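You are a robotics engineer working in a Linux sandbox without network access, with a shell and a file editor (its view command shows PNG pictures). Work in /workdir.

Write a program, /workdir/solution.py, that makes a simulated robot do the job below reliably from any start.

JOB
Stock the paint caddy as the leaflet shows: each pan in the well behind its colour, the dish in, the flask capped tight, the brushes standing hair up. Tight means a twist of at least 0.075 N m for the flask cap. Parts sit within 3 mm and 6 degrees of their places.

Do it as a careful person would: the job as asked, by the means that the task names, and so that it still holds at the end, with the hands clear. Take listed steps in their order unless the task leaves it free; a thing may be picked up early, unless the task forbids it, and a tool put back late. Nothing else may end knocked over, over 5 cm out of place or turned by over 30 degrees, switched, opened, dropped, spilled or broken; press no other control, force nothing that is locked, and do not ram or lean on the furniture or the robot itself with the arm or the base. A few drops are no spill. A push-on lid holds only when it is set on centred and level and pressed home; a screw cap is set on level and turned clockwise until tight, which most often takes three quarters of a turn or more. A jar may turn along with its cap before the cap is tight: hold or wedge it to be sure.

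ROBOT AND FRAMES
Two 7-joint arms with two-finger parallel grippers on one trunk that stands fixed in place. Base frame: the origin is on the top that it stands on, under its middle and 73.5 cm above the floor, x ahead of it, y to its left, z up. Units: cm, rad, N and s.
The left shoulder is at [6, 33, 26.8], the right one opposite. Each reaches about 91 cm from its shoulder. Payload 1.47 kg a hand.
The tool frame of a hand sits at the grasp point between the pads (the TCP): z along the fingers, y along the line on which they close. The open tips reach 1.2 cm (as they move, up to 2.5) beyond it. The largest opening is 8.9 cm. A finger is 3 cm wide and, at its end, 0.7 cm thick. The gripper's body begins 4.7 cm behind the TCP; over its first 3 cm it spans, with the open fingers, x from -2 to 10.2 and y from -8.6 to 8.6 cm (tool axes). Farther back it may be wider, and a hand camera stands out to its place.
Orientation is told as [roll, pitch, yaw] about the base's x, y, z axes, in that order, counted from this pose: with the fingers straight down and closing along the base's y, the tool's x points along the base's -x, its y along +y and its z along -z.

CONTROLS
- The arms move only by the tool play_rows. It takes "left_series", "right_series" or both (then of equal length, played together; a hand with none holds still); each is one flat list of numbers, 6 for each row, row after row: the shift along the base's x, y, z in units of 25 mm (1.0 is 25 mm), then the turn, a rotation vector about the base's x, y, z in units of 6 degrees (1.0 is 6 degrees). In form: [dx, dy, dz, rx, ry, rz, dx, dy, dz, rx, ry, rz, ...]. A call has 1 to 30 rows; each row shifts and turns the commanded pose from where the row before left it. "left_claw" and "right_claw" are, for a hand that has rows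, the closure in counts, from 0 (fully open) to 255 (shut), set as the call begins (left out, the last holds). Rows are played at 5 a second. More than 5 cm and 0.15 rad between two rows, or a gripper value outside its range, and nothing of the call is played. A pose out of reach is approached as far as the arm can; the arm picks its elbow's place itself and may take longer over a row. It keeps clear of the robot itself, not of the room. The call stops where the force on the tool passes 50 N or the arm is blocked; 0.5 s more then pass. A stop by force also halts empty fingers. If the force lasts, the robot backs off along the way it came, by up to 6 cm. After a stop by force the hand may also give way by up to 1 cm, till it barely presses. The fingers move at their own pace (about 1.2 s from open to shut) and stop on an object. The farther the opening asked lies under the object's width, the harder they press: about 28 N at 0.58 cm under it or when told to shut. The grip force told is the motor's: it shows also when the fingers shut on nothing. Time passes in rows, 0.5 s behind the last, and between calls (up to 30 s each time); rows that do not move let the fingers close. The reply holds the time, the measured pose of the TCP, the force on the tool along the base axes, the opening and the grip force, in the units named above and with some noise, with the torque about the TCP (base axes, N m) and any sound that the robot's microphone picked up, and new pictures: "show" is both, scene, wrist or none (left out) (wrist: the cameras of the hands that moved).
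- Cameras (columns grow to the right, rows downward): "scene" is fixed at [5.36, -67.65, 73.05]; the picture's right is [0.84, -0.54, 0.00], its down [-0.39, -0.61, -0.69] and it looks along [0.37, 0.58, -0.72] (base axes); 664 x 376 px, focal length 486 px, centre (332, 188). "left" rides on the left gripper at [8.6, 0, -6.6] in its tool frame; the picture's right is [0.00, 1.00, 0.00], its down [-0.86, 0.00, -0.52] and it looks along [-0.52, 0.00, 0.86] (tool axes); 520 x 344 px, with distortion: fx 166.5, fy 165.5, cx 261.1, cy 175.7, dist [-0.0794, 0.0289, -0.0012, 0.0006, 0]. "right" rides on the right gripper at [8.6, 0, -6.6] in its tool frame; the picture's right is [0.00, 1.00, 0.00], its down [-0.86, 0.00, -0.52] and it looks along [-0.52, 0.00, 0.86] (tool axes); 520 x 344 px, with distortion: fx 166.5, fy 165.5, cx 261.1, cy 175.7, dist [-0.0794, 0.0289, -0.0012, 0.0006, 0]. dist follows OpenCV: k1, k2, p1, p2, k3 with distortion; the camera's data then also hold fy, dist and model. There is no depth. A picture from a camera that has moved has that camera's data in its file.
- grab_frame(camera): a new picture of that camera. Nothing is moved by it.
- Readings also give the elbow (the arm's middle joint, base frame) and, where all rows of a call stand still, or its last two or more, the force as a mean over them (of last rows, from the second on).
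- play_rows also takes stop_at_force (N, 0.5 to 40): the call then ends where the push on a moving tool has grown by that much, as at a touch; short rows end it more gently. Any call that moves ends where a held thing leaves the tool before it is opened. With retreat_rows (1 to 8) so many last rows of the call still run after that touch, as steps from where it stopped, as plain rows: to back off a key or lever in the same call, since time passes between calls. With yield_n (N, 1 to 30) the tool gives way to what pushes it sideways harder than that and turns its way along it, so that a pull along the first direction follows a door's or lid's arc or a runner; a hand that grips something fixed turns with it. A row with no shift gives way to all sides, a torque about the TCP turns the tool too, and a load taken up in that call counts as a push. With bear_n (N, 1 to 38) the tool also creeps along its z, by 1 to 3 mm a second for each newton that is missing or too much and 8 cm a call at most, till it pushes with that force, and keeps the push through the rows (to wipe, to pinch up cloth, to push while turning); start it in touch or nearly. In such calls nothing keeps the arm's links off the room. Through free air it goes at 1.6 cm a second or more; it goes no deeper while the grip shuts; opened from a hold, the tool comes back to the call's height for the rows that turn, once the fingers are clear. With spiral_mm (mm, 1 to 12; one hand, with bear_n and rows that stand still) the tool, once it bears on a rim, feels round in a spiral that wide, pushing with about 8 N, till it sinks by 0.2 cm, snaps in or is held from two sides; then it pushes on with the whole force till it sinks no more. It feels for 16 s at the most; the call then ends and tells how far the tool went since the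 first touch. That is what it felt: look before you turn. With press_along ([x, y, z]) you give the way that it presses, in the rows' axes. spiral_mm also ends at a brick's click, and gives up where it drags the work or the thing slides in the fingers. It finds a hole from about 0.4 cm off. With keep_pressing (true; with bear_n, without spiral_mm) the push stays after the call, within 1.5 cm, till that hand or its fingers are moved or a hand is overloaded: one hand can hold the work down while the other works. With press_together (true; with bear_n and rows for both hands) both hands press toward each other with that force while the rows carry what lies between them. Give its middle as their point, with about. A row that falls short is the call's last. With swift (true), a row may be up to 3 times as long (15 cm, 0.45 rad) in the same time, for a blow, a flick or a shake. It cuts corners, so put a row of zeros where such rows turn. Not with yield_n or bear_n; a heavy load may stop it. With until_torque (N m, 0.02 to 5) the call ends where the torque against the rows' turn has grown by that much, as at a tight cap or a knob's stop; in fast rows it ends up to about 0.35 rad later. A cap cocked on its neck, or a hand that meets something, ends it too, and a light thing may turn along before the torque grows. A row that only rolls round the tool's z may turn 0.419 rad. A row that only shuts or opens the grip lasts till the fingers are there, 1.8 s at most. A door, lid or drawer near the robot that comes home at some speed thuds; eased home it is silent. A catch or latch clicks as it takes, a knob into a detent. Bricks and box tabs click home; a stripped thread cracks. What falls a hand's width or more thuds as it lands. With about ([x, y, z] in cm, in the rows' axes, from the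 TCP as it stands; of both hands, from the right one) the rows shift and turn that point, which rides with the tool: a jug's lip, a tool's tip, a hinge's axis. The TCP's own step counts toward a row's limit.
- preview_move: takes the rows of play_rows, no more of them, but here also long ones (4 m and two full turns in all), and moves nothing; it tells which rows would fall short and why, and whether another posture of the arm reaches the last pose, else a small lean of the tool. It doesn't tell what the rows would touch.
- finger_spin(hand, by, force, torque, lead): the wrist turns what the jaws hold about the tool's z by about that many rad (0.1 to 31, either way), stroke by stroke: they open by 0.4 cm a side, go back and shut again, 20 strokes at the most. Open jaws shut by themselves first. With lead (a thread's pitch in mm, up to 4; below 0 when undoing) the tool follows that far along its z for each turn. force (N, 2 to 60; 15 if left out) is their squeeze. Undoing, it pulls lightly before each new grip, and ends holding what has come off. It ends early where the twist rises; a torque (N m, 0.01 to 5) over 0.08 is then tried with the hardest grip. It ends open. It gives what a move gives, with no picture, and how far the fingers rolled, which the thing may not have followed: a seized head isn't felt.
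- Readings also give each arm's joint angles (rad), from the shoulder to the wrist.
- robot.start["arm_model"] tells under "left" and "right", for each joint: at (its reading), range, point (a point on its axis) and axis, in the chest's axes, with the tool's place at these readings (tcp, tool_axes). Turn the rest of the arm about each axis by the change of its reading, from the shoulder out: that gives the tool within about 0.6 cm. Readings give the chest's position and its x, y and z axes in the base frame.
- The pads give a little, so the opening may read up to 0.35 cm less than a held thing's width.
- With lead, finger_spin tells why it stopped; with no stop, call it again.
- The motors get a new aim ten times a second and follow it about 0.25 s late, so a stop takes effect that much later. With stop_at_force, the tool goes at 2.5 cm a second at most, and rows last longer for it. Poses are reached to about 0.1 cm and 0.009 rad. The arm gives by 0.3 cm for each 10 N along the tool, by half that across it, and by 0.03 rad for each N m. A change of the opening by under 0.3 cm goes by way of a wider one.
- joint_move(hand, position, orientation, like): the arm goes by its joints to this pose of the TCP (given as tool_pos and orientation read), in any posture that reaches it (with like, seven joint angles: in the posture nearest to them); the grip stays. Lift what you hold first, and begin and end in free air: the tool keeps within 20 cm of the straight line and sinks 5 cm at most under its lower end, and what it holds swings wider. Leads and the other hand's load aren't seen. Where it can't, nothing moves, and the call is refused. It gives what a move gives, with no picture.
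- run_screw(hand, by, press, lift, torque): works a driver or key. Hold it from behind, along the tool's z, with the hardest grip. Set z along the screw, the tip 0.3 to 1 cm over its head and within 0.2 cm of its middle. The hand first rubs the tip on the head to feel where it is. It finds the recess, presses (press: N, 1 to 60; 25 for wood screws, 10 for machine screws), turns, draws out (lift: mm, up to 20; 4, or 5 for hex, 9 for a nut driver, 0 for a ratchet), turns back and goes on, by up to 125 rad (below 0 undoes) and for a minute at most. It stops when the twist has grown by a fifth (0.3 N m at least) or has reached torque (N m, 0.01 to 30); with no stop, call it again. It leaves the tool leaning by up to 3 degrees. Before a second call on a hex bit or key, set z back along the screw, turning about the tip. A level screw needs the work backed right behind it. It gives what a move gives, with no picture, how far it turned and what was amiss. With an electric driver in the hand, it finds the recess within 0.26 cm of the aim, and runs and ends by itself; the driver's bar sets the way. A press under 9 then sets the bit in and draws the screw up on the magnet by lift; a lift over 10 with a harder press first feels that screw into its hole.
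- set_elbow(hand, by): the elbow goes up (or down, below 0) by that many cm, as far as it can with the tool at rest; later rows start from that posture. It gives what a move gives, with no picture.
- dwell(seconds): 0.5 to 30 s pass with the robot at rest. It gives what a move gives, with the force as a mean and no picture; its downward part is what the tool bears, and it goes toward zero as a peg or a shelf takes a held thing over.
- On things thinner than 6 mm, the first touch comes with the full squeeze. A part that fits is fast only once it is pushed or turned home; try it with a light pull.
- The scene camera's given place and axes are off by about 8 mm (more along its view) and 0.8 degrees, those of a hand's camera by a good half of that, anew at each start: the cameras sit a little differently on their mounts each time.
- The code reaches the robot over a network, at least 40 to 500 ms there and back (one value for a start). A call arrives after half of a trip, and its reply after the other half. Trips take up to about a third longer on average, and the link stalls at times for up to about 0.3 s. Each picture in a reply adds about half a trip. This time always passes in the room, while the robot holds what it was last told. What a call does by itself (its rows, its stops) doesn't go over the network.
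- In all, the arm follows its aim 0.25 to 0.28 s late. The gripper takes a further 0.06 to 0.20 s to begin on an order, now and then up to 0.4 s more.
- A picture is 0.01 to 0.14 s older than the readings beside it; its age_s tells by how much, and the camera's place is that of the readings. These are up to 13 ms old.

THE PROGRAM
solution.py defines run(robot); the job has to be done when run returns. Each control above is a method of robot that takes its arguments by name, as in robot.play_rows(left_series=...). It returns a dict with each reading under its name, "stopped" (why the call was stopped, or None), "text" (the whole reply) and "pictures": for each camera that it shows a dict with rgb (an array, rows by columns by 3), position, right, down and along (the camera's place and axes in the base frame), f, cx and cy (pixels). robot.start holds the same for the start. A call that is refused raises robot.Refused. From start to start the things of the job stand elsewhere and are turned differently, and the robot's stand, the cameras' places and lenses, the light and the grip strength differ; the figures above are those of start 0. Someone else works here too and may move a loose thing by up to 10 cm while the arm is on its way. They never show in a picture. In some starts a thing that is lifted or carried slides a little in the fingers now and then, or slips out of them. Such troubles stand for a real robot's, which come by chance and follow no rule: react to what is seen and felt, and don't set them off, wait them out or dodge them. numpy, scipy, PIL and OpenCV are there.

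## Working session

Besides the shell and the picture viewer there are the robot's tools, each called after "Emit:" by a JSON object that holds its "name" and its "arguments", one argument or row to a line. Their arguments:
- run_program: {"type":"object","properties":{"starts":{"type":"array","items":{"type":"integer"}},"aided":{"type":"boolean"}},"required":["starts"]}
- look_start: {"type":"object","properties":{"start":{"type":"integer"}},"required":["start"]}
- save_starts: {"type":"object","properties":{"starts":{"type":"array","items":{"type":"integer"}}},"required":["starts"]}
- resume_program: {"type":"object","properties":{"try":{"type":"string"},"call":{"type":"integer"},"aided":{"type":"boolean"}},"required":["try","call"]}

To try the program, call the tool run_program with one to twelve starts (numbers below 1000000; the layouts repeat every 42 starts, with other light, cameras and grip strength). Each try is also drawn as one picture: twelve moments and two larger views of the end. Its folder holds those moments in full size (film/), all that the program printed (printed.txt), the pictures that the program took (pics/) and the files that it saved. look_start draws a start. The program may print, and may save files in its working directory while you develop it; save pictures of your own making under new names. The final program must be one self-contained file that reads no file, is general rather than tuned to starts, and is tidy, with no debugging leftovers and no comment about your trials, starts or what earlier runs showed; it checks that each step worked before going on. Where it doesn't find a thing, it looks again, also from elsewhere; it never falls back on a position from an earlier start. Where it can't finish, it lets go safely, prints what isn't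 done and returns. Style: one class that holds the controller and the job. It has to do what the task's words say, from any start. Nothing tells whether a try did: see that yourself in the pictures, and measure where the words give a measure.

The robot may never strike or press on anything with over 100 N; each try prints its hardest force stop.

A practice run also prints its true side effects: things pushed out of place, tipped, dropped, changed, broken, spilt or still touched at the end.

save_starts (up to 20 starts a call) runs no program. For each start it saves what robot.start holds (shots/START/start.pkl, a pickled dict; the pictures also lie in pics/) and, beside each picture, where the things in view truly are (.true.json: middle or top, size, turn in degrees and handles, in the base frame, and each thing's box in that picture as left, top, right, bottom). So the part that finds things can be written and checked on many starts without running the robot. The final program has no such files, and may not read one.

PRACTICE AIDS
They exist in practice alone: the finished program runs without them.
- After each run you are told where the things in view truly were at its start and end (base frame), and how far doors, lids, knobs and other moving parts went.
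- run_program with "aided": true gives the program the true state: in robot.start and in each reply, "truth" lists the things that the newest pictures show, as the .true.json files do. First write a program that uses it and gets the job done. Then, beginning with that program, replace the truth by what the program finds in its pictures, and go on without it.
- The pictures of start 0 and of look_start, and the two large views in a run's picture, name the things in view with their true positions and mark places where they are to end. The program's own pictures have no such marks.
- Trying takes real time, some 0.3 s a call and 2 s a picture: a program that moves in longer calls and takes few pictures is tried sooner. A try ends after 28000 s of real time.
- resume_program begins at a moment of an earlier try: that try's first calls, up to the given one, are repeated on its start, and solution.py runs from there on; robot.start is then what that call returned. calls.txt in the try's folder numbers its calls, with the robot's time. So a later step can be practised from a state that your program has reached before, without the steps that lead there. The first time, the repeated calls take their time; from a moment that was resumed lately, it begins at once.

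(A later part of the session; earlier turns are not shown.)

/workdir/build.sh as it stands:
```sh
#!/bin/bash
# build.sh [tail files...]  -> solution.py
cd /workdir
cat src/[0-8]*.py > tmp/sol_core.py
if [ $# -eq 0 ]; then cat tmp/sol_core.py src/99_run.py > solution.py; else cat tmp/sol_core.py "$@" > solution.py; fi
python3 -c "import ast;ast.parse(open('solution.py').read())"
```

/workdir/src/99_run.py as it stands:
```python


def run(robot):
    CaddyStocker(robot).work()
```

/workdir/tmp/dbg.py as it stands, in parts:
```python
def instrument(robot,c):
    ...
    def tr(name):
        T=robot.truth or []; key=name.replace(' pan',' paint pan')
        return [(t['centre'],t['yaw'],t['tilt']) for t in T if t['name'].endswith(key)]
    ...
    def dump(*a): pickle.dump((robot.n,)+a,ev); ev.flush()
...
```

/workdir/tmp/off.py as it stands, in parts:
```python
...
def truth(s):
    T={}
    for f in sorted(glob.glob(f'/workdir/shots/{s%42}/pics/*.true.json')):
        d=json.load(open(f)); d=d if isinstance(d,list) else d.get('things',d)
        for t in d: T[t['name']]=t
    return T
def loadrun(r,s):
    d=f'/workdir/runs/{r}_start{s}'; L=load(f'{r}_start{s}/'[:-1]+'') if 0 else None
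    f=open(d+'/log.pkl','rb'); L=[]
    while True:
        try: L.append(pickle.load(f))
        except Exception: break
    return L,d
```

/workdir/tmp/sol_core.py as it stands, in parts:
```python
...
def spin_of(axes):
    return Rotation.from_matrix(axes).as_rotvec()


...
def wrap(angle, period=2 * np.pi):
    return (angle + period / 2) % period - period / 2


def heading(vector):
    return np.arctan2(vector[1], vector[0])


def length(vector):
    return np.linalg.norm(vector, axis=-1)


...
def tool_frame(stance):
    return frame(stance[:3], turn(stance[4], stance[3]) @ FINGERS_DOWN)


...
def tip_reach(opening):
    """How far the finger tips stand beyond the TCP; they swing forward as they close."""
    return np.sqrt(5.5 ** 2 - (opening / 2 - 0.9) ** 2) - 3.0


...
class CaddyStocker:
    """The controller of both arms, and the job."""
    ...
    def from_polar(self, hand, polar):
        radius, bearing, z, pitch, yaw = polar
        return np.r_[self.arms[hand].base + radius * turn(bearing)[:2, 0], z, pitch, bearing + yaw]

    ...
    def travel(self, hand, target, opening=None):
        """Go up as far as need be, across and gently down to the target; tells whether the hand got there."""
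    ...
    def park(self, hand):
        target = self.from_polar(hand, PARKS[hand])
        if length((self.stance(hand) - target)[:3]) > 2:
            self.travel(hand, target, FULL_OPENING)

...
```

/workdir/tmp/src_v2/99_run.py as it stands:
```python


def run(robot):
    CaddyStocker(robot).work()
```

```bash
cd /workdir; cat > tmp/q14.py <<'E'
from v import *
r,s=sys.argv[1:3]; L,d=loadrun(r,s)
for i in map(int,sys.argv[3:]):
    n,k,o=L[i]; print(i,n,{a:(b if not isinstance(b,list) or len(b)<8 else np.reshape(b,(-1,6)).sum(0).round(2)) for a,b in k.items()}); print('   ',[l for l in o['text'].split('\n') if not l.startswith(('left','chest','truth')) and len(l)<400][:14])
E
cd tmp; python3 q14.py 016 57 149 150 151 153 154 155 162 163 171; python3 q14.py 016 74 74 76 77; python3 q14.py 016 47 107 109 110
```

```text
149 joint_move {'hand': 'right', 'position': [21.13873174760024, -14.403204149980667, 11.0], 'orientation': [0.0, -0.5, -1.5880324748396868], 'like': [1.0839155320544924, -0.21795503101230543, 0.0, 2.6325314819034413, -0.2358937615160673, 1.19011736956591, -0.32987204870844655]}
    ['t: 245.0', 'right_tool_pos: [21.17, -14.46, 10.95]', 'right_orientation: [0.005, -0.497, -1.59]', 'right_wrist_force: [0.1, -0.1, -0.6]', 'right_moment: [-0.02, 0.0, -0.04]', 'right_gripper_width: 3.99', 'right_grip_force: 0.0', 'right_joint angles: [1.047, -0.223, 0.037, 2.639, -0.232, 1.183, -0.333]', 'right_elbow: [5.36, -34.18, 56.56]']
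150 play_rows {'right_series': array([-3.1 , -3.79,  0.  , -0.01,  0.01, -0.  ]), 'stop_at_force': 10}
    ['t: 250.5', 'right_tool_pos: [13.19, -23.98, 10.94]', 'right_orientation: [0.0, -0.501, -1.587]', 'right_wrist_force: [0.0, 0.9, -0.9]', 'right_moment: [0.0, 0.0, -0.02]', 'right_gripper_width: 3.99', 'right_grip_force: 0.0', 'right_joint angles: [1.136, -0.747, 0.094, 3.005, -0.112, 1.353, -0.314]', 'right_elbow: [-1.25, -47.43, 51.57]', "right joints allow a turn about the tool's z of: [3.142, -2.094]"]
151 play_rows {'right_series': array([ 0.02,  0.01, -1.73,  0.  , -0.  , -0.  ]), 'stop_at_force': 10}
    ['t: 252.9', 'right_tool_pos: [13.27, -23.92, 6.7]', 'right_orientation: [0.0, -0.503, -1.587]', 'right_wrist_force: [0.3, 0.2, -0.1]', 'right_moment: [-0.01, 0.0, 0.01]', 'right_gripper_width: 3.99', 'right_grip_force: 0.0', 'right_joint angles: [1.117, -0.578, 0.106, 3.06, -0.126, 1.134, -0.281]', 'right_elbow: [0.32, -43.35, 54.46]', "right joints allow a turn about the tool's z of: [2.793, -2.094]"]
153 play_rows {'right_series': array([-0.02, -0.66, -1.23,  0.01, -0.  ,  0.23]), 'stop_at_force': 6}
    ['t: 254.4', 'right_tool_pos: [13.38, -24.48, 5.51]', 'right_orientation: [-0.002, -0.503, -1.562]', 'right_wrist_force: [0.1, 0.3, -0.6]', 'right_moment: [0.03, 0.0, 0.01]', 'right_gripper_width: 3.99', 'right_grip_force: 0.0', 'right_joint angles: [1.11, -0.553, 0.106, 3.089, -0.145, 1.073, -0.291]', 'right_elbow: [0.75, -42.59, 54.48]', "right hand out of reach, approached as far as the arm can: row 2 (row 2: the arm would meet the robot's body; short by 2.2 cm and 0.0 rad)", "right joints allow a turn about the tool's z of: [1.222, 0.0]"]
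154 play_rows {'right_series': array([0., 0., 0., 0., 0., 0.]), 'right_claw': 143}
    ['t: 255.9', 'right_tool_pos: [13.37, -24.49, 5.5]', 'right_orientation: [-0.002, -0.501, -1.562]', 'right_wrist_force: [0.3, 0.1, -0.5]', 'right_mean force: [-0.01, 0.09, -0.12]', 'right_moment: [0.0, 0.0, 0.03]', 'right_gripper_width: 3.86', 'right_grip_force: 0.1', 'right_joint angles: [1.11, -0.553, 0.106, 3.091, -0.145, 1.073, -0.291]', 'right_elbow: [0.67, -42.73, 54.58]', "right joints allow a turn about the tool's z of: [1.396, 0.0]"]
155 play_rows {'right_series': array([-0.01,  0.67,  1.23,  0.  , -0.02,  0.  ])}
    ['t: 257.0', 'right_tool_pos: [13.36, -22.77, 8.48]', 'right_orientation: [0.0, -0.501, -1.562]', 'right_wrist_force: [0.9, 0.2, 0.5]', 'right_moment: [-0.01, -0.02, -0.02]', 'right_gripper_width: 3.86', 'right_grip_force: 0.1', 'right_joint angles: [1.133, -0.6, 0.117, 3.009, -0.113, 1.204, -0.298]', 'right_elbow: [0.16, -43.71, 53.77]', "right joints allow a turn about the tool's z of: [3.142, -2.269]"]
162 play_rows {'right_series': array([-0.01, -0.95, -1.04,  0.  ,  0.  ,  0.06]), 'stop_at_force': 6}
    ['t: 278.6', 'right_tool_pos: [13.36, -24.01, 4.86]', 'right_orientation: [-0.001, 0.75, 1.585]', 'right_wrist_force: [-0.9, -0.8, 0.0]', 'right_moment: [0.02, 0.0, -0.01]', 'right_gripper_width: 4.57', 'right_grip_force: 0.0', 'right_joint angles: [1.037, -0.159, 0.251, 2.896, -0.194, 1.129, 2.978]', 'right_elbow: [5.0, -31.91, 56.46]', "right hand out of reach, approached as far as the arm can: row 2 (row 2: the arm would meet the robot's body; short by 1.8 cm and 0.0 rad)", "right joints allow a turn about the tool's z of: [0.0, 0.0]"]
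163 play_rows {'right_series': array([0., 0., 0., 0., 0., 0.]), 'right_claw': 123}
    ['t: 279.7', 'right_tool_pos: [13.36, -24.01, 4.88]', 'right_orientation: [-0.003, 0.75, 1.585]', 'right_wrist_force: [-0.4, -0.6, -0.6]', 'right_mean force: [-0.32, 0.05, 0.22]', 'right_moment: [0.05, 0.0, -0.05]', 'right_gripper_width: 4.57', 'right_grip_force: 0.1', 'right_joint angles: [1.037, -0.161, 0.251, 2.896, -0.194, 1.129, 2.978]', 'right_elbow: [4.86, -32.21, 56.47]', "right joints allow a turn about the tool's z of: [0.0, 0.0]"]
171 play_rows {'right_series': array([-0.6 , -0.21, -1.22, -0.  ,  0.  , -0.09]), 'stop_at_force': 6}
    ['t: 302.5', 'right_tool_pos: [14.99, -26.08, 5.35]', 'right_orientation: [0.004, -0.506, -2.838]', 'right_wrist_force: [0.5, 0.6, 0.5]', 'right_moment: [-0.02, 0.03, 0.0]', 'right_gripper_width: 4.25', 'right_grip_force: 0.0', 'right_joint angles: [0.504, -0.473, -0.012, 3.046, 0.094, 1.07, 0.122]', 'right_elbow: [-1.55, -37.14, 55.32]', "right hand out of reach, approached as far as the arm can: row 2 (row 2: the arm would meet the robot's body; short by 2.3 cm and 0.0 rad)", "right joints allow a turn about the tool's z of: [0.0, -1.047]"]
74 play_rows {'right_series': array([ 0.01, -0.  , -1.72,  0.01, -0.  , -0.  ]), 'stop_at_force': 10}
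    ['t: 144.6', 'right_tool_pos: [17.85, -34.36, 6.79]', 'right_orientation: [0.004, -0.501, 2.754]', 'right_wrist_force: [-0.1, 0.3, -0.4]', 'right_moment: [0.0, 0.0, 0.02]', 'right_gripper_width: 3.36', 'right_grip_force: 0.0', 'right_joint angles: [-0.232, -0.513, -0.005, 3.014, 0.073, 1.138, 0.103]', 'right_elbow: [-3.49, -30.82, 55.0]', "right joints allow a turn about the tool's z of: [0.349, -1.047]"]
76 play_rows {'right_series': array([-0.61,  0.27, -1.24,  0.01, -0.  ,  0.03]), 'stop_at_force': 6}
    ['t: 146.5', 'right_tool_pos: [17.23, -34.2, 5.64]', 'right_orientation: [0.004, -0.501, 2.754]', 'right_wrist_force: [-0.4, 0.1, -0.1]', 'right_moment: [-0.02, -0.02, 0.02]', 'right_gripper_width: 3.36', 'right_grip_force: 0.0', 'right_joint angles: [-0.23, -0.492, -0.005, 3.046, 0.077, 1.086, 0.099]', 'right_elbow: [-2.95, -30.74, 55.09]', "right hand out of reach, approached as far as the arm can: row 2 (row 2: the arm would meet the robot's body; short by 2.3 cm and 0.0 rad)", "right joints allow a turn about the tool's z of: [0.0, -0.524]"]
77 play_rows {'right_series': array([0., 0., 0., 0., 0., 0.]), 'right_claw': 157}
    ['t: 147.6', 'right_tool_pos: [17.24, -34.2, 5.65]', 'right_orientation: [0.004, -0.499, 2.754]', 'right_wrist_force: [-0.1, -1.3, 1.0]', 'right_mean force: [0.04, -0.09, -0.08]', 'right_moment: [0.01, -0.01, -0.01]', 'right_gripper_width: 3.36', 'right_grip_force: 0.1', 'right_joint angles: [-0.23, -0.492, -0.005, 3.046, 0.077, 1.086, 0.099]', 'right_elbow: [-2.95, -30.74, 55.09]', "right joints allow a turn about the tool's z of: [0.0, -0.524]"]
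107 play_rows {'right_series': array([ 0.  , -0.  , -1.71,  0.01,  0.  ,  0.  ]), 'stop_at_force': 10}
    ['t: 218.3', 'right_tool_pos: [31.83, -65.47, 6.68]', 'right_orientation: [-0.005, -0.503, 2.098]', 'right_wrist_force: [0.4, 0.5, -0.2]', 'right_moment: [0.02, 0.02, 0.01]', 'right_gripper_width: 4.6', 'right_grip_force: 0.0', 'right_joint angles: [-0.916, 0.438, -0.014, 1.932, 0.068, 1.271, 0.077]', 'right_elbow: [16.57, -46.47, 51.13]', "right joints allow a turn about the tool's z of: [3.142, -3.84]"]
109 play_rows {'right_series': array([-0.33,  0.54, -1.23, -0.01,  0.  , -0.11]), 'stop_at_force': 6}
    ['t: 222.0', 'right_tool_pos: [31.22, -64.34, 4.12]', 'right_orientation: [-0.007, -0.501, 2.089]', 'right_wrist_force: [0.0, -0.5, 1.6]', 'right_moment: [0.02, 0.0, 0.01]', 'right_gripper_width: 4.6', 'right_grip_force: 0.0', 'right_joint angles: [-0.913, 0.452, -0.017, 2.0, 0.079, 1.189, 0.075]', 'right_elbow: [16.49, -47.1, 50.89]', "right joints allow a turn about the tool's z of: [3.665, -3.84]", "stopped in row 2 (right hand): the force on the tool changed by as much as was asked; the commanded pose now lies on the row's line, as far along as the tool got"]
110 play_rows {'right_series': array([0., 0., 0., 0., 0., 0.]), 'right_claw': 123}
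    ['t: 223.4', 'right_tool_pos: [31.22, -64.34, 4.11]', 'right_orientation: [-0.005, -0.501, 2.089]', 'right_wrist_force: [0.3, 0.1, 1.3]', 'right_mean force: [-0.29, -0.47, 0.9]', 'right_moment: [0.05, 0.02, 0.0]', 'right_gripper_width: 4.6', 'right_grip_force: 0.0', 'right_joint angles: [-0.913, 0.452, -0.017, 2.0, 0.077, 1.189, 0.077]', 'right_elbow: [16.49, -47.1, 50.89]', "right joints allow a turn about the tool's z of: [3.665, -3.84]"]
```

```bash
cd /workdir; ls runs/016_start54; tail -5 runs/016_start54/printed.txt | cut -c1-300; cat runs/016_start54/*.txt | grep -i -E "someone|moved|caddy" | head -10 | cut -c1-300; python3 - <<'E'
import sys; sys.path.insert(0,'tmp')
from v import *
L,d=loadrun('016','54')
for i,(n,k,o) in enumerate(L):
    for t in o.get('truth') or []:
        if 'caddy' in t['name']: print(i,o.get('t'),t['name'],t['centre'],t['yaw'])
E
```

```text
calls.txt
ev.pkl
film
film.png
log.pkl
pics
printed.txt
solution.py
...................................................................................................
...................................................................................................
...................................................................................................

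[94 164s] END done 0
[38 55s] CADDY right {'calibrate': True} 4 (array([ 23.2 , -24.79,   0.  ]), -79.3, 'tilt', 0.0) [0.185, -0.35, -0.034, 0.006, -0.01, -0.009]
[54 84s] CADDY left {'calibrate': True} 4 (array([ 23.24, -24.75,   0.  ]), -79.2, 'tilt', 0.0) [0.014, 0.343, -0.337, -0.0, -0.003, -0.004]
[82 147s]   caddy False (array([ 23.24, -24.75,   0.  ]), -79.2)
    self.find_caddy(hand)
  File "solution.py", line 992, in find_caddy
    caddy, mount, agreeing = fit_caddy(views, caddy, reach, mount)
  File "solution.py", line 547, in fit_caddy
0 0.0 paint caddy [23.2, -24.8, 1.4] -79.0
1 1.2 paint caddy [23.2, -24.8, 1.4] -79.0
2 3.4 paint caddy [23.2, -24.8, 1.4] -79.0
3 4.7 paint caddy [23.2, -24.8, 1.4] -79.0
4 6.8 paint caddy [23.2, -24.8, 1.4] -79.0
5 None paint caddy [23.2, -24.8, 1.4] -79.0
6 8.6 paint caddy [23.2, -24.8, 1.4] -79.0
7 11.2 paint caddy [23.2, -24.8, 1.4] -79.0
8 None paint caddy [23.2, -24.8, 1.4] -79.0
9 13.7 paint caddy [23.2, -24.8, 1.4] -79.0
10 15.5 paint caddy [23.2, -24.8, 1.4] -79.0
11 None paint caddy [23.2, -24.8, 1.4] -79.0
12 17.2 paint caddy [23.2, -24.8, 1.4] -79.0
13 19.0 paint caddy [23.2, -24.8, 1.4] -79.0
14 None paint caddy [23.2, -24.8, 1.4] -79.0
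15 20.7 paint caddy [23.2, -24.8, 1.4] -79.0
16 22.5 paint caddy [23.2, -24.8, 1.4] -79.0
17 None paint caddy [23.2, -24.8, 1.4] -79.0
18 24.2 paint caddy [23.2, -24.8, 1.4] -79.0
19 26.2 paint caddy [23.2, -24.8, 1.4] -79.0
20 None paint caddy [23.2, -24.8, 1.4] -79.0
21 28.7 paint caddy [23.2, -24.8, 1.4] -79.0
22 30.5 paint caddy [23.2, -24.8, 1.4] -79.0
23 None paint caddy [23.2, -24.8, 1.4] -79.0
24 32.3 paint caddy [23.2, -24.8, 1.4] -79.0
25 34.1 paint caddy [23.2, -24.8, 1.4] -79.0
26 None paint caddy [23.2, -24.8, 1.4] -79.0
27 36.8 paint caddy [23.2, -24.8, 1.4] -79.0
28 41.9 paint caddy [23.2, -24.8, 1.4] -79.0
29 None paint caddy [23.2, -24.8, 1.4] -79.0
30 43.6 paint caddy [23.2, -24.8, 1.4] -79.0
31 46.3 paint caddy [23.2, -24.8, 1.4] -79.0
32 None paint caddy [23.2, -24.8, 1.4] -79.0
33 48.1 paint caddy [23.2, -24.8, 1.4] -79.0
34 51.5 paint caddy [23.2, -24.8, 1.4] -79.0
35 None paint caddy [23.2, -24.8, 1.4] -79.0
36 53.2 paint caddy [23.2, -24.8, 1.4] -79.0
37 55.0 paint caddy [23.2, -24.8, 1.4] -79.0
38 None paint caddy [23.2, -24.8, 1.4] -79.0
39 57.6 paint caddy [23.2, -24.8, 1.4] -79.0
40 60.5 paint caddy [23.2, -24.8, 1.4] -79.0
41 61.7 paint caddy [23.2, -24.8, 1.4] -79.0
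42 66.2 paint caddy [23.2, -24.8, 1.4] -79.0
43 None paint caddy [23.2, -24.8, 1.4] -79.0
44 68.0 paint caddy [23.2, -24.8, 1.4] -79.0
45 70.7 paint caddy [23.2, -24.8, 1.4] -79.0
46 None paint caddy [23.2, -24.8, 1.4] -79.0
47 72.5 paint caddy [23.2, -24.8, 1.4] -79.0
48 75.7 paint caddy [23.2, -24.8, 1.4] -79.0
49 79.3 paint caddy [23.2, -24.8, 1.4] -79.0
50 None paint caddy [23.2, -24.8, 1.4] -79.0
51 81.4 paint caddy [23.2, -24.8, 1.4] -79.0
52 83.3 paint caddy [23.2, -24.8, 1.4] -79.0
53 84.5 paint caddy [23.2, -24.8, 1.4] -79.0
54 None paint caddy [23.2, -24.8, 1.4] -79.0
55 86.7 paint caddy [23.2, -24.8, 1.4] -79.0
56 88.1 paint caddy [23.2, -24.8, 1.4] -79.0
57 None paint caddy [23.2, -24.8, 1.4] -79.0
58 89.7 paint caddy [23.2, -24.8, 1.4] -79.0
59 91.5 paint caddy [23.2, -24.8, 1.4] -79.0
60 None paint caddy [23.2, -24.8, 1.4] -79.0
61 93.2 paint caddy [23.2, -24.8, 1.4] -79.0
62 94.8 paint caddy [23.2, -24.8, 1.4] -79.0
63 None paint caddy [23.2, -24.8, 1.4] -79.0
64 96.6 paint caddy [23.2, -24.8, 1.4] -79.0
65 98.5 paint caddy [23.2, -24.8, 1.4] -79.0
66 None paint caddy [23.2, -24.8, 1.4] -79.0
67 121.7 paint caddy [23.2, -24.8, 1.4] -79.0
68 123.3 paint caddy [23.2, -24.8, 1.4] -79.0
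69 124.5 paint caddy [23.2, -24.8, 1.4] -79.0
70 126.3 paint caddy [23.2, -24.8, 1.4] -79.0
71 127.9 paint caddy [23.2, -24.8, 1.4] -79.0
72 130.8 paint caddy [23.2, -24.8, 1.4] -79.0
73 133.2 paint caddy [26.2, -25.2, 1.4] -77.0
74 None paint caddy [26.2, -25.2, 1.4] -77.0
75 136.0 paint caddy [26.2, -25.2, 1.4] -77.0
76 137.8 paint caddy [26.2, -25.2, 1.4] -77.0
77 None paint caddy [26.2, -25.2, 1.4] -77.0
78 140.1 paint caddy [26.2, -25.2, 1.4] -77.0
79 143.0 paint caddy [26.2, -25.2, 1.4] -77.0
80 145.3 paint caddy [26.2, -25.2, 1.4] -77.0
81 147.3 paint caddy [26.2, -25.2, 1.4] -77.0
82 None paint caddy [26.2, -25.2, 1.4] -77.0
83 149.6 paint caddy [26.2, -25.2, 1.4] -77.0
84 151.3 paint caddy [26.2, -25.2, 1.4] -77.0
85 None paint caddy [26.2, -25.2, 1.4] -77.0
86 153.0 paint caddy [26.2, -25.2, 1.4] -77.0
87 155.7 paint caddy [26.2, -25.2, 1.4] -77.0
88 None paint caddy [26.2, -25.2, 1.4] -77.0
89 157.4 paint caddy [26.2, -25.2, 1.4] -77.0
90 160.9 paint caddy [26.2, -25.2, 1.4] -77.0
91 None paint caddy [26.2, -25.2, 1.4] -77.0
92 162.6 paint caddy [26.2, -25.2, 1.4] -77.0
93 164.4 paint caddy [26.2, -25.2, 1.4] -77.0
94 None paint caddy [26.2, -25.2, 1.4] -77.0
```

```bash
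cd /workdir/tmp; python3 - <<'E'
from off import *
for s in range(42):
    T=truth(s); out=[]
    for n,t in T.items():
        c=np.array(t.get('centre',[99,99,0])); d=c[:2]-(6,-33)
        if length(d)<12.5: out.append((n.replace(' paint pan',''),c[:2].tolist(),'r %.1f b %.2f'%(length(d),heading(d)),'yawrel %.0f'%np.degrees(wrap(np.radians(t['yaw'])-heading(d),np.pi))))
    if out: print(s,out)
E
grep -l "done 18" ../runs/0*/printed.txt
```

```text
0 [('orange', [15.5, -26.5], 'r 11.5 b 0.60', 'yawrel 62'), ('teal', [16.4, -32.7], 'r 10.4 b 0.03', 'yawrel -85')]
1 [('orange', [11.5, -25.8], 'r 9.1 b 0.92', 'yawrel 54')]
3 [('orange', [16.5, -32.5], 'r 10.5 b 0.05', 'yawrel 88')]
4 [('blue', [17.2, -33.1], 'r 11.2 b -0.01', 'yawrel -74'), ('grey', [9.2, -23.8], 'r 9.7 b 1.24', 'yawrel 13')]
5 [('blue', [8.7, -43.8], 'r 11.1 b -1.33', 'yawrel 80')]
6 [('orange', [12.4, -22.8], 'r 12.0 b 1.01', 'yawrel 31'), ('grey', [16.2, -27.5], 'r 11.6 b 0.49', 'yawrel 62')]
8 [('orange', [11.7, -39.4], 'r 8.6 b -0.84', 'yawrel -36')]
9 [('orange', [14.7, -28.5], 'r 9.8 b 0.48', 'yawrel 47')]
10 [('orange', [7.3, -22.2], 'r 10.9 b 1.45', 'yawrel 48')]
12 [('grey', [9.4, -41.1], 'r 8.8 b -1.17', 'yawrel -33')]
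14 [('grey', [14.9, -25.8], 'r 11.4 b 0.68', 'yawrel 60')]
15 [('orange', [13.3, -26.7], 'r 9.6 b 0.71', 'yawrel 48'), ('teal', [17.3, -35.3], 'r 11.5 b -0.20', 'yawrel -78')]
17 [('orange', [12.6, -25.5], 'r 10.0 b 0.85', 'yawrel 66')]
19 [('orange', [13.6, -27.2], 'r 9.6 b 0.65', 'yawrel 75')]
20 [('orange', [11.5, -41.1], 'r 9.8 b -0.97', 'yawrel -9')]
21 [('grey', [13.6, -26.2], 'r 10.2 b 0.73', 'yawrel 74')]
22 [('teal', [17.4, -33.9], 'r 11.4 b -0.08', 'yawrel 73')]
23 [('orange', [16.1, -25.7], 'r 12.5 b 0.63', 'yawrel 32'), ('grey', [17.0, -30.3], 'r 11.3 b 0.24', 'yawrel 88')]
25 [('pink', [16.8, -29.9], 'r 11.2 b 0.28', 'yawrel 73')]
27 [('blue', [10.6, -41.9], 'r 10.0 b -1.09', 'yawrel 89')]
28 [('orange', [15.2, -31.9], 'r 9.3 b 0.12', 'yawrel -82')]
29 [('orange', [10.3, -23.1], 'r 10.8 b 1.16', 'yawrel -3'), ('teal', [17.3, -32.4], 'r 11.3 b 0.05', 'yawrel 64')]
30 [('grey', [16.4, -26.4], 'r 12.3 b 0.57', 'yawrel 31')]
32 [('orange', [10.0, -42.6], 'r 10.4 b -1.18', 'yawrel -11'), ('blue', [15.7, -33.4], 'r 9.7 b -0.04', 'yawrel 70'), ('grey', [16.4, -39.5], 'r 12.3 b -0.56', 'yawrel -83')]
34 [('grey', [16.5, -30.0], 'r 10.9 b 0.28', 'yawrel -89')]
36 [('orange', [14.5, -27.5], 'r 10.1 b 0.57', 'yawrel -80')]
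37 [('orange', [17.1, -38.3], 'r 12.3 b -0.45', 'yawrel -26')]
38 [('orange', [15.5, -33.9], 'r 9.5 b -0.09', 'yawrel -43')]
39 [('orange', [15.1, -27.1], 'r 10.8 b 0.58', 'yawrel 61')]
40 [('orange', [16.6, -28.4], 'r 11.6 b 0.41', 'yawrel 90')]
41 [('orange', [17.7, -32.8], 'r 11.7 b 0.02', 'yawrel 60')]
../runs/015_start0/printed.txt
../runs/015_start19/printed.txt
../runs/015_start23/printed.txt
../runs/015_start7/printed.txt
../runs/016_start67/printed.txt
```

```bash
cd /workdir/tmp; python3 v.py 016 43 150 154 | cut -c1-250; python3 - <<'E'
from v import *
L,d=loadrun('016','43')
prev=None
for i,(n,k,o) in enumerate(L):
    for t in o.get('truth') or []:
        if 'orange' in t['name'] and t['centre']!=prev: print(i,o.get('t'),t['name'],t['centre'],t['yaw']); prev=t['centre']
E
```

```text
150 play_rows {'right_series': 2, 'right_claw': 111} 291.9 [25.78, -8.26, 10.93] F [0.3, -1.0, 0.7] M [0.0, -0.01, -0.01] w 4.99 0.0 None 
151 joint_move {'hand': 'right', 'position': [20.791628946467814, -14.095156525801407, 11.0], 'orientation': [0.0, -0.5, -2.2396750997939217], 'like': [0.9051171093193124, -0.16053949334748388, 0.0, 2.5698274017371614, 0.0018746071214594004, 1.232346
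152 play_rows {'right_series': 5, 'stop_at_force': 10} 299.5 [12.7, -24.29, 11.16] F [-1.0, 0.7, 0.4] M [0.01, 0.03, -0.05] w 4.99 0.1 None 
153 play_rows {'right_series': 2, 'stop_at_force': 10} 302.0 [12.92, -24.33, 6.45] F [-0.8, -0.3, 0.1] M [-0.02, 0.03, 0.0] w 4.99 0.0 None 
154 grab_frame {'camera': 'right'}
5 None orange paint pan [11.5, -25.8, 0.7] -73.0
153 302.0 orange paint pan [6.9, -34.4, 0.7] -69.0
```

View /workdir/tmp/a.png

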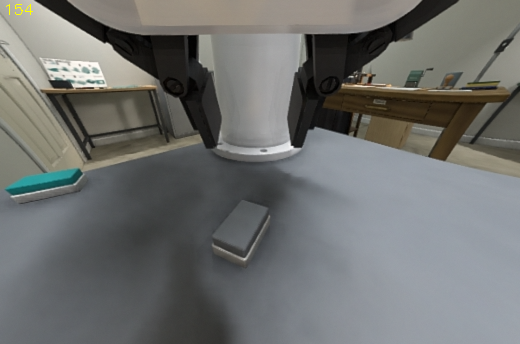

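```bash
cd /workdir; grep -A7 -E "PLAN orange" runs/015_start19/printed.txt | cut -c1-220;  grep -A7 -E "PLAN (teal|orange)" runs/015_start0/printed.txt | cut -c1-220; for f in runs/01[2-6]*/printed.txt; do grep -h -E "PLAN [a-z]+ pan \('right', array\(\[ ?(9|10|11)\." $f -A2 | grep -E "PLAN|FAILED|hold" | cut -c1-130 | sed "s#^#$(dirname $f | cut -c6-) #"; done | head -80
```

```text
[139 241s] PLAN orange pan {} None dt 0.0
[140 241s] PLAN orange pan {'anyhow': True} ('right', array([10.31,  0.64,  3.08, -0.3 ,  2.88]), 3.4) dt 0.3
[144 248s]   again orange pan ok [ 13.66 -27.2    0.71] d [ 0.08 -0.1 ] sc 0.45 miss 0.13 [([13.6, -27.2, 0.7], -68.0, 0)]
[146 252s]   pick True w 2.01 
[150 259s]   hold d [-0.  0.] -0.0 deg sc 0.48 [ 44.54 -22.02   2.31] [([44.5, -22.1, 2.3], -30.0, 0)]
[152 262s]   lower True err [ 0.04  0.06 -0.  ] pitch -0.30  he force on the tool changed by as much as was asked; the 
[154 264s] PLAN orange pan {} ('right', array([40.08,  0.28,  3.2 ,  0.  ,  2.34]), 4.6) dt 0.1
[158 270s]   again orange pan ok [ 44.57 -22.06   0.71] d [ 0.03 -0.12] sc 0.49 miss 0.06 [([44.5, -22.0, 0.7], -30.0, 0)]
[160 274s]   pick True w 3.22 
[164 280s]   hold d [0.03 0.  ] -0.0 deg sc 0.44 [25.49  5.18  4.95] [([25.4, 5.1, 4.8], 91.0, 0)]
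[167 300s]   lower True err [-0.08  0.05  0.1 ] pitch 0.00 spiral 
[170 303s]   caddy True (array([24.06, -3.31,  0.  ]), -89.1)
[170 303s]   placed orange pan off 0.06 (array([ 0.02,  0.04, -0.  ]), 'sc 0.44') goal [25.52  5.11  2.92] [([25.5, 5.1, 2.9], 91.0, 0)]
[170 303s] PLAN yellow pan {} ('right', array([26.65,  0.25,  3.21,  0.  ,  4.69]), 4.6) dt 0.1
[141 258s] PLAN orange pan {} ('right', array([11.6 ,  0.62,  3.61, -0.45,  4.16]), 4.6) dt 0.1
[145 264s]   again orange pan ok [ 15.48 -26.42   0.71] d [0.03 0.03] sc 0.53 miss 0.27 [([15.5, -26.5, 0.7], -84.0, 0)]
[147 267s]   pick False w 4.58 None
[148 267s] PLAN orange pan {} ('right', array([11.64,  0.62,  3.61,  0.45,  1.04]), 4.6) dt 0.1
[152 277s]   again orange pan ok [ 15.47 -26.41   0.71] d [-0.01  0.01] sc 0.59 miss 0.28 [([15.5, -26.5, 0.7], -84.0, 0)]
[154 282s]   pick True w 3.19 
   REFUSED joint_move it found no way there; nothing moved
[155 285s]   travel FAILED right [ 26.24 -11.93   7.88   0.45  -1.36] [ 20.87 -14.16  12.98   0.45  -4.6 ] None it found no way there; nothing moved
[159 289s]   hold d [0.03 0.  ] -0.0 deg sc 0.48 [ 26.08 -11.75   5.13] [([26.1, -11.8, 5.1], -78.0, 0)]
[162 310s]   lower True err [0.04 0.03 0.02] pitch 0.45 spiral 
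[165 313s]   caddy True (array([26.1 , -3.05,  0.  ]), 101.7)
--
[260 463s] PLAN teal pan {} None dt 0.0
[261 463s] PLAN teal pan {'anyhow': True} ('right', array([11.15,  0.04,  3.08, -0.3 ,  3.25]), 3.4) dt 0.3
[265 470s]   again teal pan ok [ 16.44 -32.69   0.71] d [0.04 0.03] sc 0.51 miss 0.22 [([16.4, -32.7, 0.7], -83.0, 0)]
[267 474s]   pick True w 2.0 
[271 482s]   hold d [-0.01 -0.  ] 0.0 deg sc 0.45 [ 29.48 -28.     2.1 ] [([29.4, -28.1, 2.1], -90.0, 0)]
[273 484s]   lower True err [-0.05  0.01  0.01] pitch -0.30  he force on the tool changed by as much as was asked; the 
[275 487s] PLAN teal pan {} ('right', array([23.99,  0.21,  3.21,  0.  ,  4.5 ]), 4.6) dt 0.1
[279 493s]   again teal pan ok [ 29.45 -27.91   0.73] d [0.   0.07] sc 0.48 miss 0.15 [([29.5, -28.0, 0.7], -90.0, 0)]
[281 497s]   pick True w 3.19 
[285 502s]   hold d [-0.02 -0.  ] 0.0 deg sc 0.49 [ 32.38 -13.13   5.12] [([32.4, -13.2, 5.1], -79.0, 0)]
[288 508s]   lower True err [-0.01  0.03 -0.01] pitch -0.00 spiral t sank and bears again, or is held from two sides; the com
[291 510s]   placed teal pan off 0.08 (array([ 0.  , -0.01, -0.04]), 'sc 0.53') goal [ 32.4  -13.17   2.92] [([32.4, -13.2, 2.9], -79.0, 0)]
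[291 510s] PLAN dish {} ('right', array([43.  ,  0.56,  3.07,  0.  ,  3.08]), 6.9) dt 1.1
[295 517s]   again dish ok [ 42.31 -10.13   0.84] d [-0.04 -0.06] sc 0.63 miss 0.11 [([42.3, -10.1, 0.9], -101.0, 0)]
016_start43 [148 286s] PLAN orange pan ('right', array([ 9.3 ,  0.91,  3.38, -0.5 ,  3.14]), 2.0, np.float64(5.0), ('STAGE', array([ 44.5, -23
016_start43 [154 302s]   pick FAILED w 4.99 [ 12.92 -24.33   6.45] None
016_start47 [65 113s] PLAN blue pan ('right', array([11.2 , -1.32,  3.63, -0.5 ,  2.97]), 2.0, np.float64(3.4), '') dt 1.5
016_start47 [76 157s]   hold A [-0.  0.] 0.0 deg sc 0.48 ('true-est', array([ 0.12, -0.03, -0.03]), 0)
016_start57 [147 239s] PLAN orange pan ('right', array([10.49,  0.79,  3.59, -0.5 ,  3.91]), 3.2, np.float64(3.9), '') dt 2.9
016_start57 [155 257s]   pick FAILED w 3.86 [ 13.36 -22.77   8.48] None
016_start57 [155 257s] PLAN orange pan ('right', array([10.83,  0.83,  3.53,  0.75,  0.75]), 3.2, np.float64(4.6), '') dt 3.9
016_start57 [164 281s]   pick FAILED w 4.57 [ 13.26 -21.57   7.34] None
016_start57 [164 281s] PLAN orange pan ('right', array([10.26,  0.68,  3.38, -0.5 ,  2.77]), 2.0, np.float64(4.2), ('STAGE', array([40. ,  3.5
016_start57 [173 305s]   pick FAILED w 4.25 [ 16.62 -25.51   8.24] None
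016_start57 [173 305s] PLAN orange pan ('right', array([10.63,  0.64,  3.38, -0.5 ,  2.51]), 2.0, np.float64(3.4), ('STAGE', array([40. ,  3.5
016_start57 [182 324s]   pick FAILED w 3.43 [ 17.4  -26.86   8.82] None
016_start57 [182 324s] PLAN orange pan ('right', array([ 9.83,  0.71,  3.38, -0.5 ,  3.02]), 2.0, np.float64(5.0), ('STAGE', array([40. ,  3.5
016_start57 [191 344s]   pick FAILED w 5.07 [ 15.51 -25.27   8.  ] None
016_start57 [191 344s] PLAN orange pan ('right', array([10.38,  0.62,  3.38, -0.5 ,  2.23]), 2.0, np.float64(3.5), ('STAGE', array([40. ,  3.5
016_start57 [196 361s]   travel FAILED right [ 16.06 -27.51   6.45  -0.5   -3.44] [ 16.14 -27.65  10.61  -0.5   -3.44] None None
016_start57 [196 361s]   pick FAILED w 3.54 [ 16.14 -27.65  10.61] None
016_start57 [196 361s] PLAN orange pan ('right', array([11.03,  0.61,  3.32,  0.75,  5.67]), 2.0, np.float64(3.4), ('STAGE', array([40. ,  3.5
016_start57 [204 388s]   pick FAILED w 3.39 [ 18.34 -26.72   6.99] None
016_start57 [204 388s] PLAN orange pan ('right', array([10.71,  0.58,  3.32,  0.75,  5.4 ]), 2.0, np.float64(4.2), ('STAGE', array([40. ,  3.5
016_start57 [213 410s]   pick FAILED w 4.18 [ 19.47 -28.66   8.26] None
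016_start57 [213 410s] PLAN orange pan ('right', array([10.39,  0.66,  3.19,  0.9 ,  5.62]), 2.0, np.float64(2.7), ('STAGE', array([40. ,  3.5
016_start57 [222 437s]   pick FAILED w 2.65 [ 18.7  -26.95   6.84] None
016_start57 [222 437s] PLAN orange pan ('right', array([10.46,  0.6 ,  3.19,  0.9 ,  5.37]), 2.0, np.float64(3.5), ('STAGE', array([40. ,  3.5
016_start57 [232 460s]   pick FAILED w 3.47 [ 19.6  -28.86   7.28] None
016_start57 [373 700s] PLAN teal pan ('right', array([11.77, -0.27,  3.42,  0.9 ,  5.  ]), 3.2, np.float64(4.6), '') dt 5.4
016_start57 [382 723s]   pick FAILED w 4.59 [ 17.37 -40.45   6.79] None
016_start57 [382 723s] PLAN teal pan ('right', array([11.76, -0.19,  3.38, -0.5 ,  3.33]), 2.0, np.float64(3.4), ('STAGE', array([ 32.5, -32.5
016_start57 [391 749s]   hold A [0.04 0.  ] -0.1 deg sc 0.35 ('true-est', array([-0.05, -0.05,  0.08]), 0)
016_start67 [105 172s] PLAN pink pan ('right', array([11.52,  0.33,  3.53,  0.75,  1.23]), 3.2, np.float64(4.6), '') dt 2.7
016_start67 [114 194s]   pick FAILED w 4.6 [ 16.91 -25.23   8.29] None
016_start67 [114 194s] PLAN pink pan ('right', array([11.54,  0.35,  3.58,  0.62,  1.21]), 3.2, np.float64(4.6), '') dt 3.8
016_start67 [122 211s]   pick FAILED w 4.6 [ 16.74 -25.5    8.59] None
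016_start67 [122 211s] PLAN pink pan ('right', array([11.51,  0.35,  3.42,  0.9 ,  1.22]), 3.2, np.float64(4.6), '') dt 6.8
016_start67 [130 232s]   pick FAILED w 4.6 [ 16.7  -24.9    6.79] None
016_start67 [130 232s] PLAN pink pan ('right', array([11.6 ,  0.37,  3.21,  1.07,  1.2 ]), 3.2, np.float64(4.6), '') dt 9.9
016_start67 [138 257s]   pick FAILED w 4.6 [ 16.86 -24.27   5.61] None
016_start67 [138 257s] PLAN pink pan ('right', array([11.64,  0.38,  3.59, -0.5 ,  4.32]), 3.2, np.float64(4.6), '') dt 6.5
016_start67 [146 281s]   pick FAILED w 4.6 [ 17.04 -26.09   8.4 ] None
016_start67 [146 281s] PLAN pink pan ('right', array([11.69,  0.37,  3.59,  0.5 ,  1.17]), 3.2, np.float64(4.6), '') dt 5.9
016_start67 [154 304s]   pick FAILED w 4.6 [ 16.79 -26.07   8.32] None
016_start67 [154 304s] PLAN pink pan ('right', array([11.41,  0.28,  3.38, -0.5 ,  2.86]), 2.0, np.float64(3.4), ('STAGE', array([ 44.5, -34. 
016_start67 [163 330s]   hold A [-0.05  0.  ] 0.0 deg sc 0.42 ('true-est', array([ 0.25, -0.02, -0.02]), 0)
016_start74 [67 106s] PLAN blue pan ('right', array([10.28, -0.07,  3.63, -0.5 ,  2.83]), 2.0, np.float64(3.4), '') dt 2.3
016_start74 [78 149s]   pick FAILED w 3.36 [ 18.76 -34.83   8.75] None
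016_start74 [78 149s] PLAN blue pan ('right', array([ 9.85, -0.05,  3.63, -0.5 ,  3.11]), 2.0, np.float64(4.2), '') dt 2.4
016_start74 [87 168s]   pick FAILED w 4.17 [ 18.3  -33.54   8.06] None
016_start74 [87 168s] PLAN blue pan ('right', array([ 9.82, -0.04,  3.63, -0.5 ,  3.43]), 2.0, np.float64(5.0), '') dt 3.8
016_start74 [96 189s]   pick FAILED w 4.95 [ 18.7  -32.69   9.09] None
016_start74 [96 189s] PLAN blue pan ('right', array([10.66, -0.11,  3.63, -0.5 ,  2.58]), 2.0, np.float64(4.2), '') dt 4.1
016_start74 [105 209s]   pick FAILED w 4.18 [ 18.82 -36.15   9.24] None
016_start74 [105 209s] PLAN blue pan ('right', array([10.56,  0.12,  3.42,  0.9 ,  1.02]), 3.2, np.float64(3.9), '') dt 4.8
016_start74 [110 228s]   travel FAILED right [ 17.64 -29.25   5.59   0.9    1.14] [ 17.55 -29.21   9.28   0.9    1.14] None None
016_start74 [110 228s]   pick FAILED w 3.89 [ 17.55 -29.21   9.28] None
016_start74 [110 228s] PLAN blue pan ('right', array([11.05, -0.14,  3.57,  0.75,  5.69]), 2.0, np.float64(4.2), '') dt 5.1
016_start74 [120 262s]   pick FAILED w 4.17 [ 19.67 -37.     7.54] None
016_start74 [213 418s] PLAN orange pan ('right', array([10.69, -1.19,  3.59, -0.5 ,  2.97]), 3.2, np.float64(4.6), '') dt 0.8
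016_start74 [222 438s]   hold A [ 0.03 -0.  ] -0.1 deg sc 0.46 ('true-est', array([0.14, 0.01, 0.02]), 0)
```

```bash
cd /workdir; cat > tmp/x_prev.py <<'E'

def run(robot):
    import pickle,re
    c=CaddyStocker(robot); out=[]
    def rows(hand,stances):
        poses=[c.arms[hand].aim]+[tool_frame(s) for s in stances]
        return np.ravel([np.r_[(b-a)[:3,3]/2.5,np.degrees(spin_of(b[:3,:3]@a[:3,:3].T))/6] for a,b in zip(poses,poses[1:])]).tolist()
    c.park('left'); first=True
    RS=np.arange(15,6.9,-0.3)
    for bearing,opening in ((0.6,3.4),(-0.9,3.4),(0.0,3.4),(0.6,8.8)):
        for yaw in np.arange(0.0,6.3,0.5236) if bearing==0.6 else (0.5,1.57,2.4,3.14,3.9,4.7,5.8):
            c.travel('right',c.from_polar('right',(30,bearing,16,0,np.clip(yaw,0.3,5.98))),opening)
            line=[]
            for pitch in (-0.9,-0.7,-0.5,-0.3,-0.15,0,0.15,0.3,0.5,0.75,1.07):
                z=0.3+tip_reach(2.0)*np.cos(pitch)+1.5*abs(np.sin(pitch))
                st=[c.from_polar('right',(26,bearing,10,pitch,yaw))]+[c.from_polar('right',(r,bearing,z,pitch,yaw)) for r in RS]
                rep=robot.preview_move(right_series=rows('right',st))
                if first: print({k:(v if k not in('pictures','truth') else 0) for k,v in rep.items()}); first=False
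                out.append((bearing,opening,yaw,pitch,z,{k:v for k,v in rep.items() if k not in('pictures','truth')}))
    pickle.dump((RS,out),open('prev.pkl','wb'))
    print(('.'*99+'\n')*16)
E
./build.sh tmp/x_prev.py
```

```text
(no output)
```

Emit:
{"name": "run_program", "arguments": {
  "starts": [57],
  "aided": true
}}

```text
start 57: the program ran to its end; ended at 192 s after 524 calls; force stops 0; side effects: none; picture: runs/017_start57/film.png
truly, at the start (base frame, cm): paint caddy middle [23.8, -4.6, 1.4], turned -93.0 degrees; yellow paint pan middle [40.3, -18.1, 0.7], turned -77.0 degrees; orange paint pan middle [13.3, -26.7, 0.7], turned -91.0 degrees; red paint pan middle [46.4, -22.8, 0.7], turned -91.0 degrees; pink paint pan middle [16.2, -22.1, 0.7], turned -82.0 degrees; purple paint pan middle [47.1, -29.9, 0.7], turned -84.0 degrees; blue paint pan middle [11.4, -17.4, 0.7], turned -115.0 degrees; teal paint pan middle [17.3, -35.3, 0.7], turned -90.0 degrees; green paint pan middle [29.5, -31.8, 0.7], turned -78.0 degrees; beige paint pan middle [30.2, -25.6, 0.7], turned 31.0 degrees; brown paint pan middle [39.2, -30.6, 0.7], turned -82.0 degrees; grey paint pan middle [21.5, -29.4, 0.7], turned -75.0 degrees; black paint pan middle [40.2, -25.5, 0.7], turned 37.0 degrees; mixing dish middle [38.3, -11.0, 0.9], turned -127.0 degrees; square water flask middle [38.5, -3.4, 3.1], turned -95.0 degrees; thin red brush middle [33.5, 17.4, 1.7], turned -109.0 degrees
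truly, at the end (base frame, cm): paint caddy middle [23.8, -4.6, 1.4], turned -93.0 degrees; yellow paint pan middle [40.3, -18.1, 0.7], turned -77.0 degrees; orange paint pan middle [13.3, -26.7, 0.7], turned -91.0 degrees; red paint pan middle [46.4, -22.8, 0.7], turned -91.0 degrees; pink paint pan middle [16.2, -22.1, 0.7], turned -82.0 degrees; purple paint pan middle [47.1, -29.9, 0.7], turned -84.0 degrees; blue paint pan middle [11.4, -17.4, 0.7], turned -115.0 degrees; teal paint pan middle [17.3, -35.3, 0.7], turned -90.0 degrees; green paint pan middle [29.5, -31.8, 0.7], turned -78.0 degrees; beige paint pan middle [30.2, -25.6, 0.7], turned 31.0 degrees; brown paint pan middle [39.2, -30.6, 0.7], turned -82.0 degrees; grey paint pan middle [21.5, -29.4, 0.7], turned -75.0 degrees; black paint pan middle [40.2, -25.5, 0.7], turned 37.0 degrees; mixing dish middle [38.3, -11.0, 0.9], turned -127.0 degrees; square water flask middle [38.5, -3.4, 3.1], turned -95.0 degrees; thin red brush middle [33.5, 17.4, 1.7], turned -109.0 degrees
{'stopped': None, 'text': 'right hand would fall short: row 1, 2, 3, 4, 5, 6, 7, 8, 9, 10, 11, 12, 13, 14, 15, 16, 17, 18, 19, 20, 21, 22, 23, 24, 25, 26, 27, 28 (row 1: joint 4 at its end (1 is at the shoulder); short by 4.0 cm and 0.524 rad; no clear posture reaches the last pose from here)', 'right hand would fall short': 'row 1, 2, 3, 4, 5, 6, 7, 8, 9, 10, 11, 12, 13, 14, 15, 16, 17, 18, 19, 20, 21, 22, 23, 24, 25, 26, 27, 28 (row 1: joint 4 at its end (1 is at the shoulder); short by 4.0 cm and 0.524 rad; no clear posture reaches the last pose from here)', 'truth': 0, 'pictures': 0}
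...................................................................................................
...................................................................................................
...................................................................................................
...................................................................................................
...................................................................................................
...................................................................................................
...................................................................................................
...................................................................................................
...................................................................................................
...................................................................................................
...................................................................................................
...................................................................................................
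...................................................................................................
...................................................................................................
...................................................................................................
...................................................................................................
```

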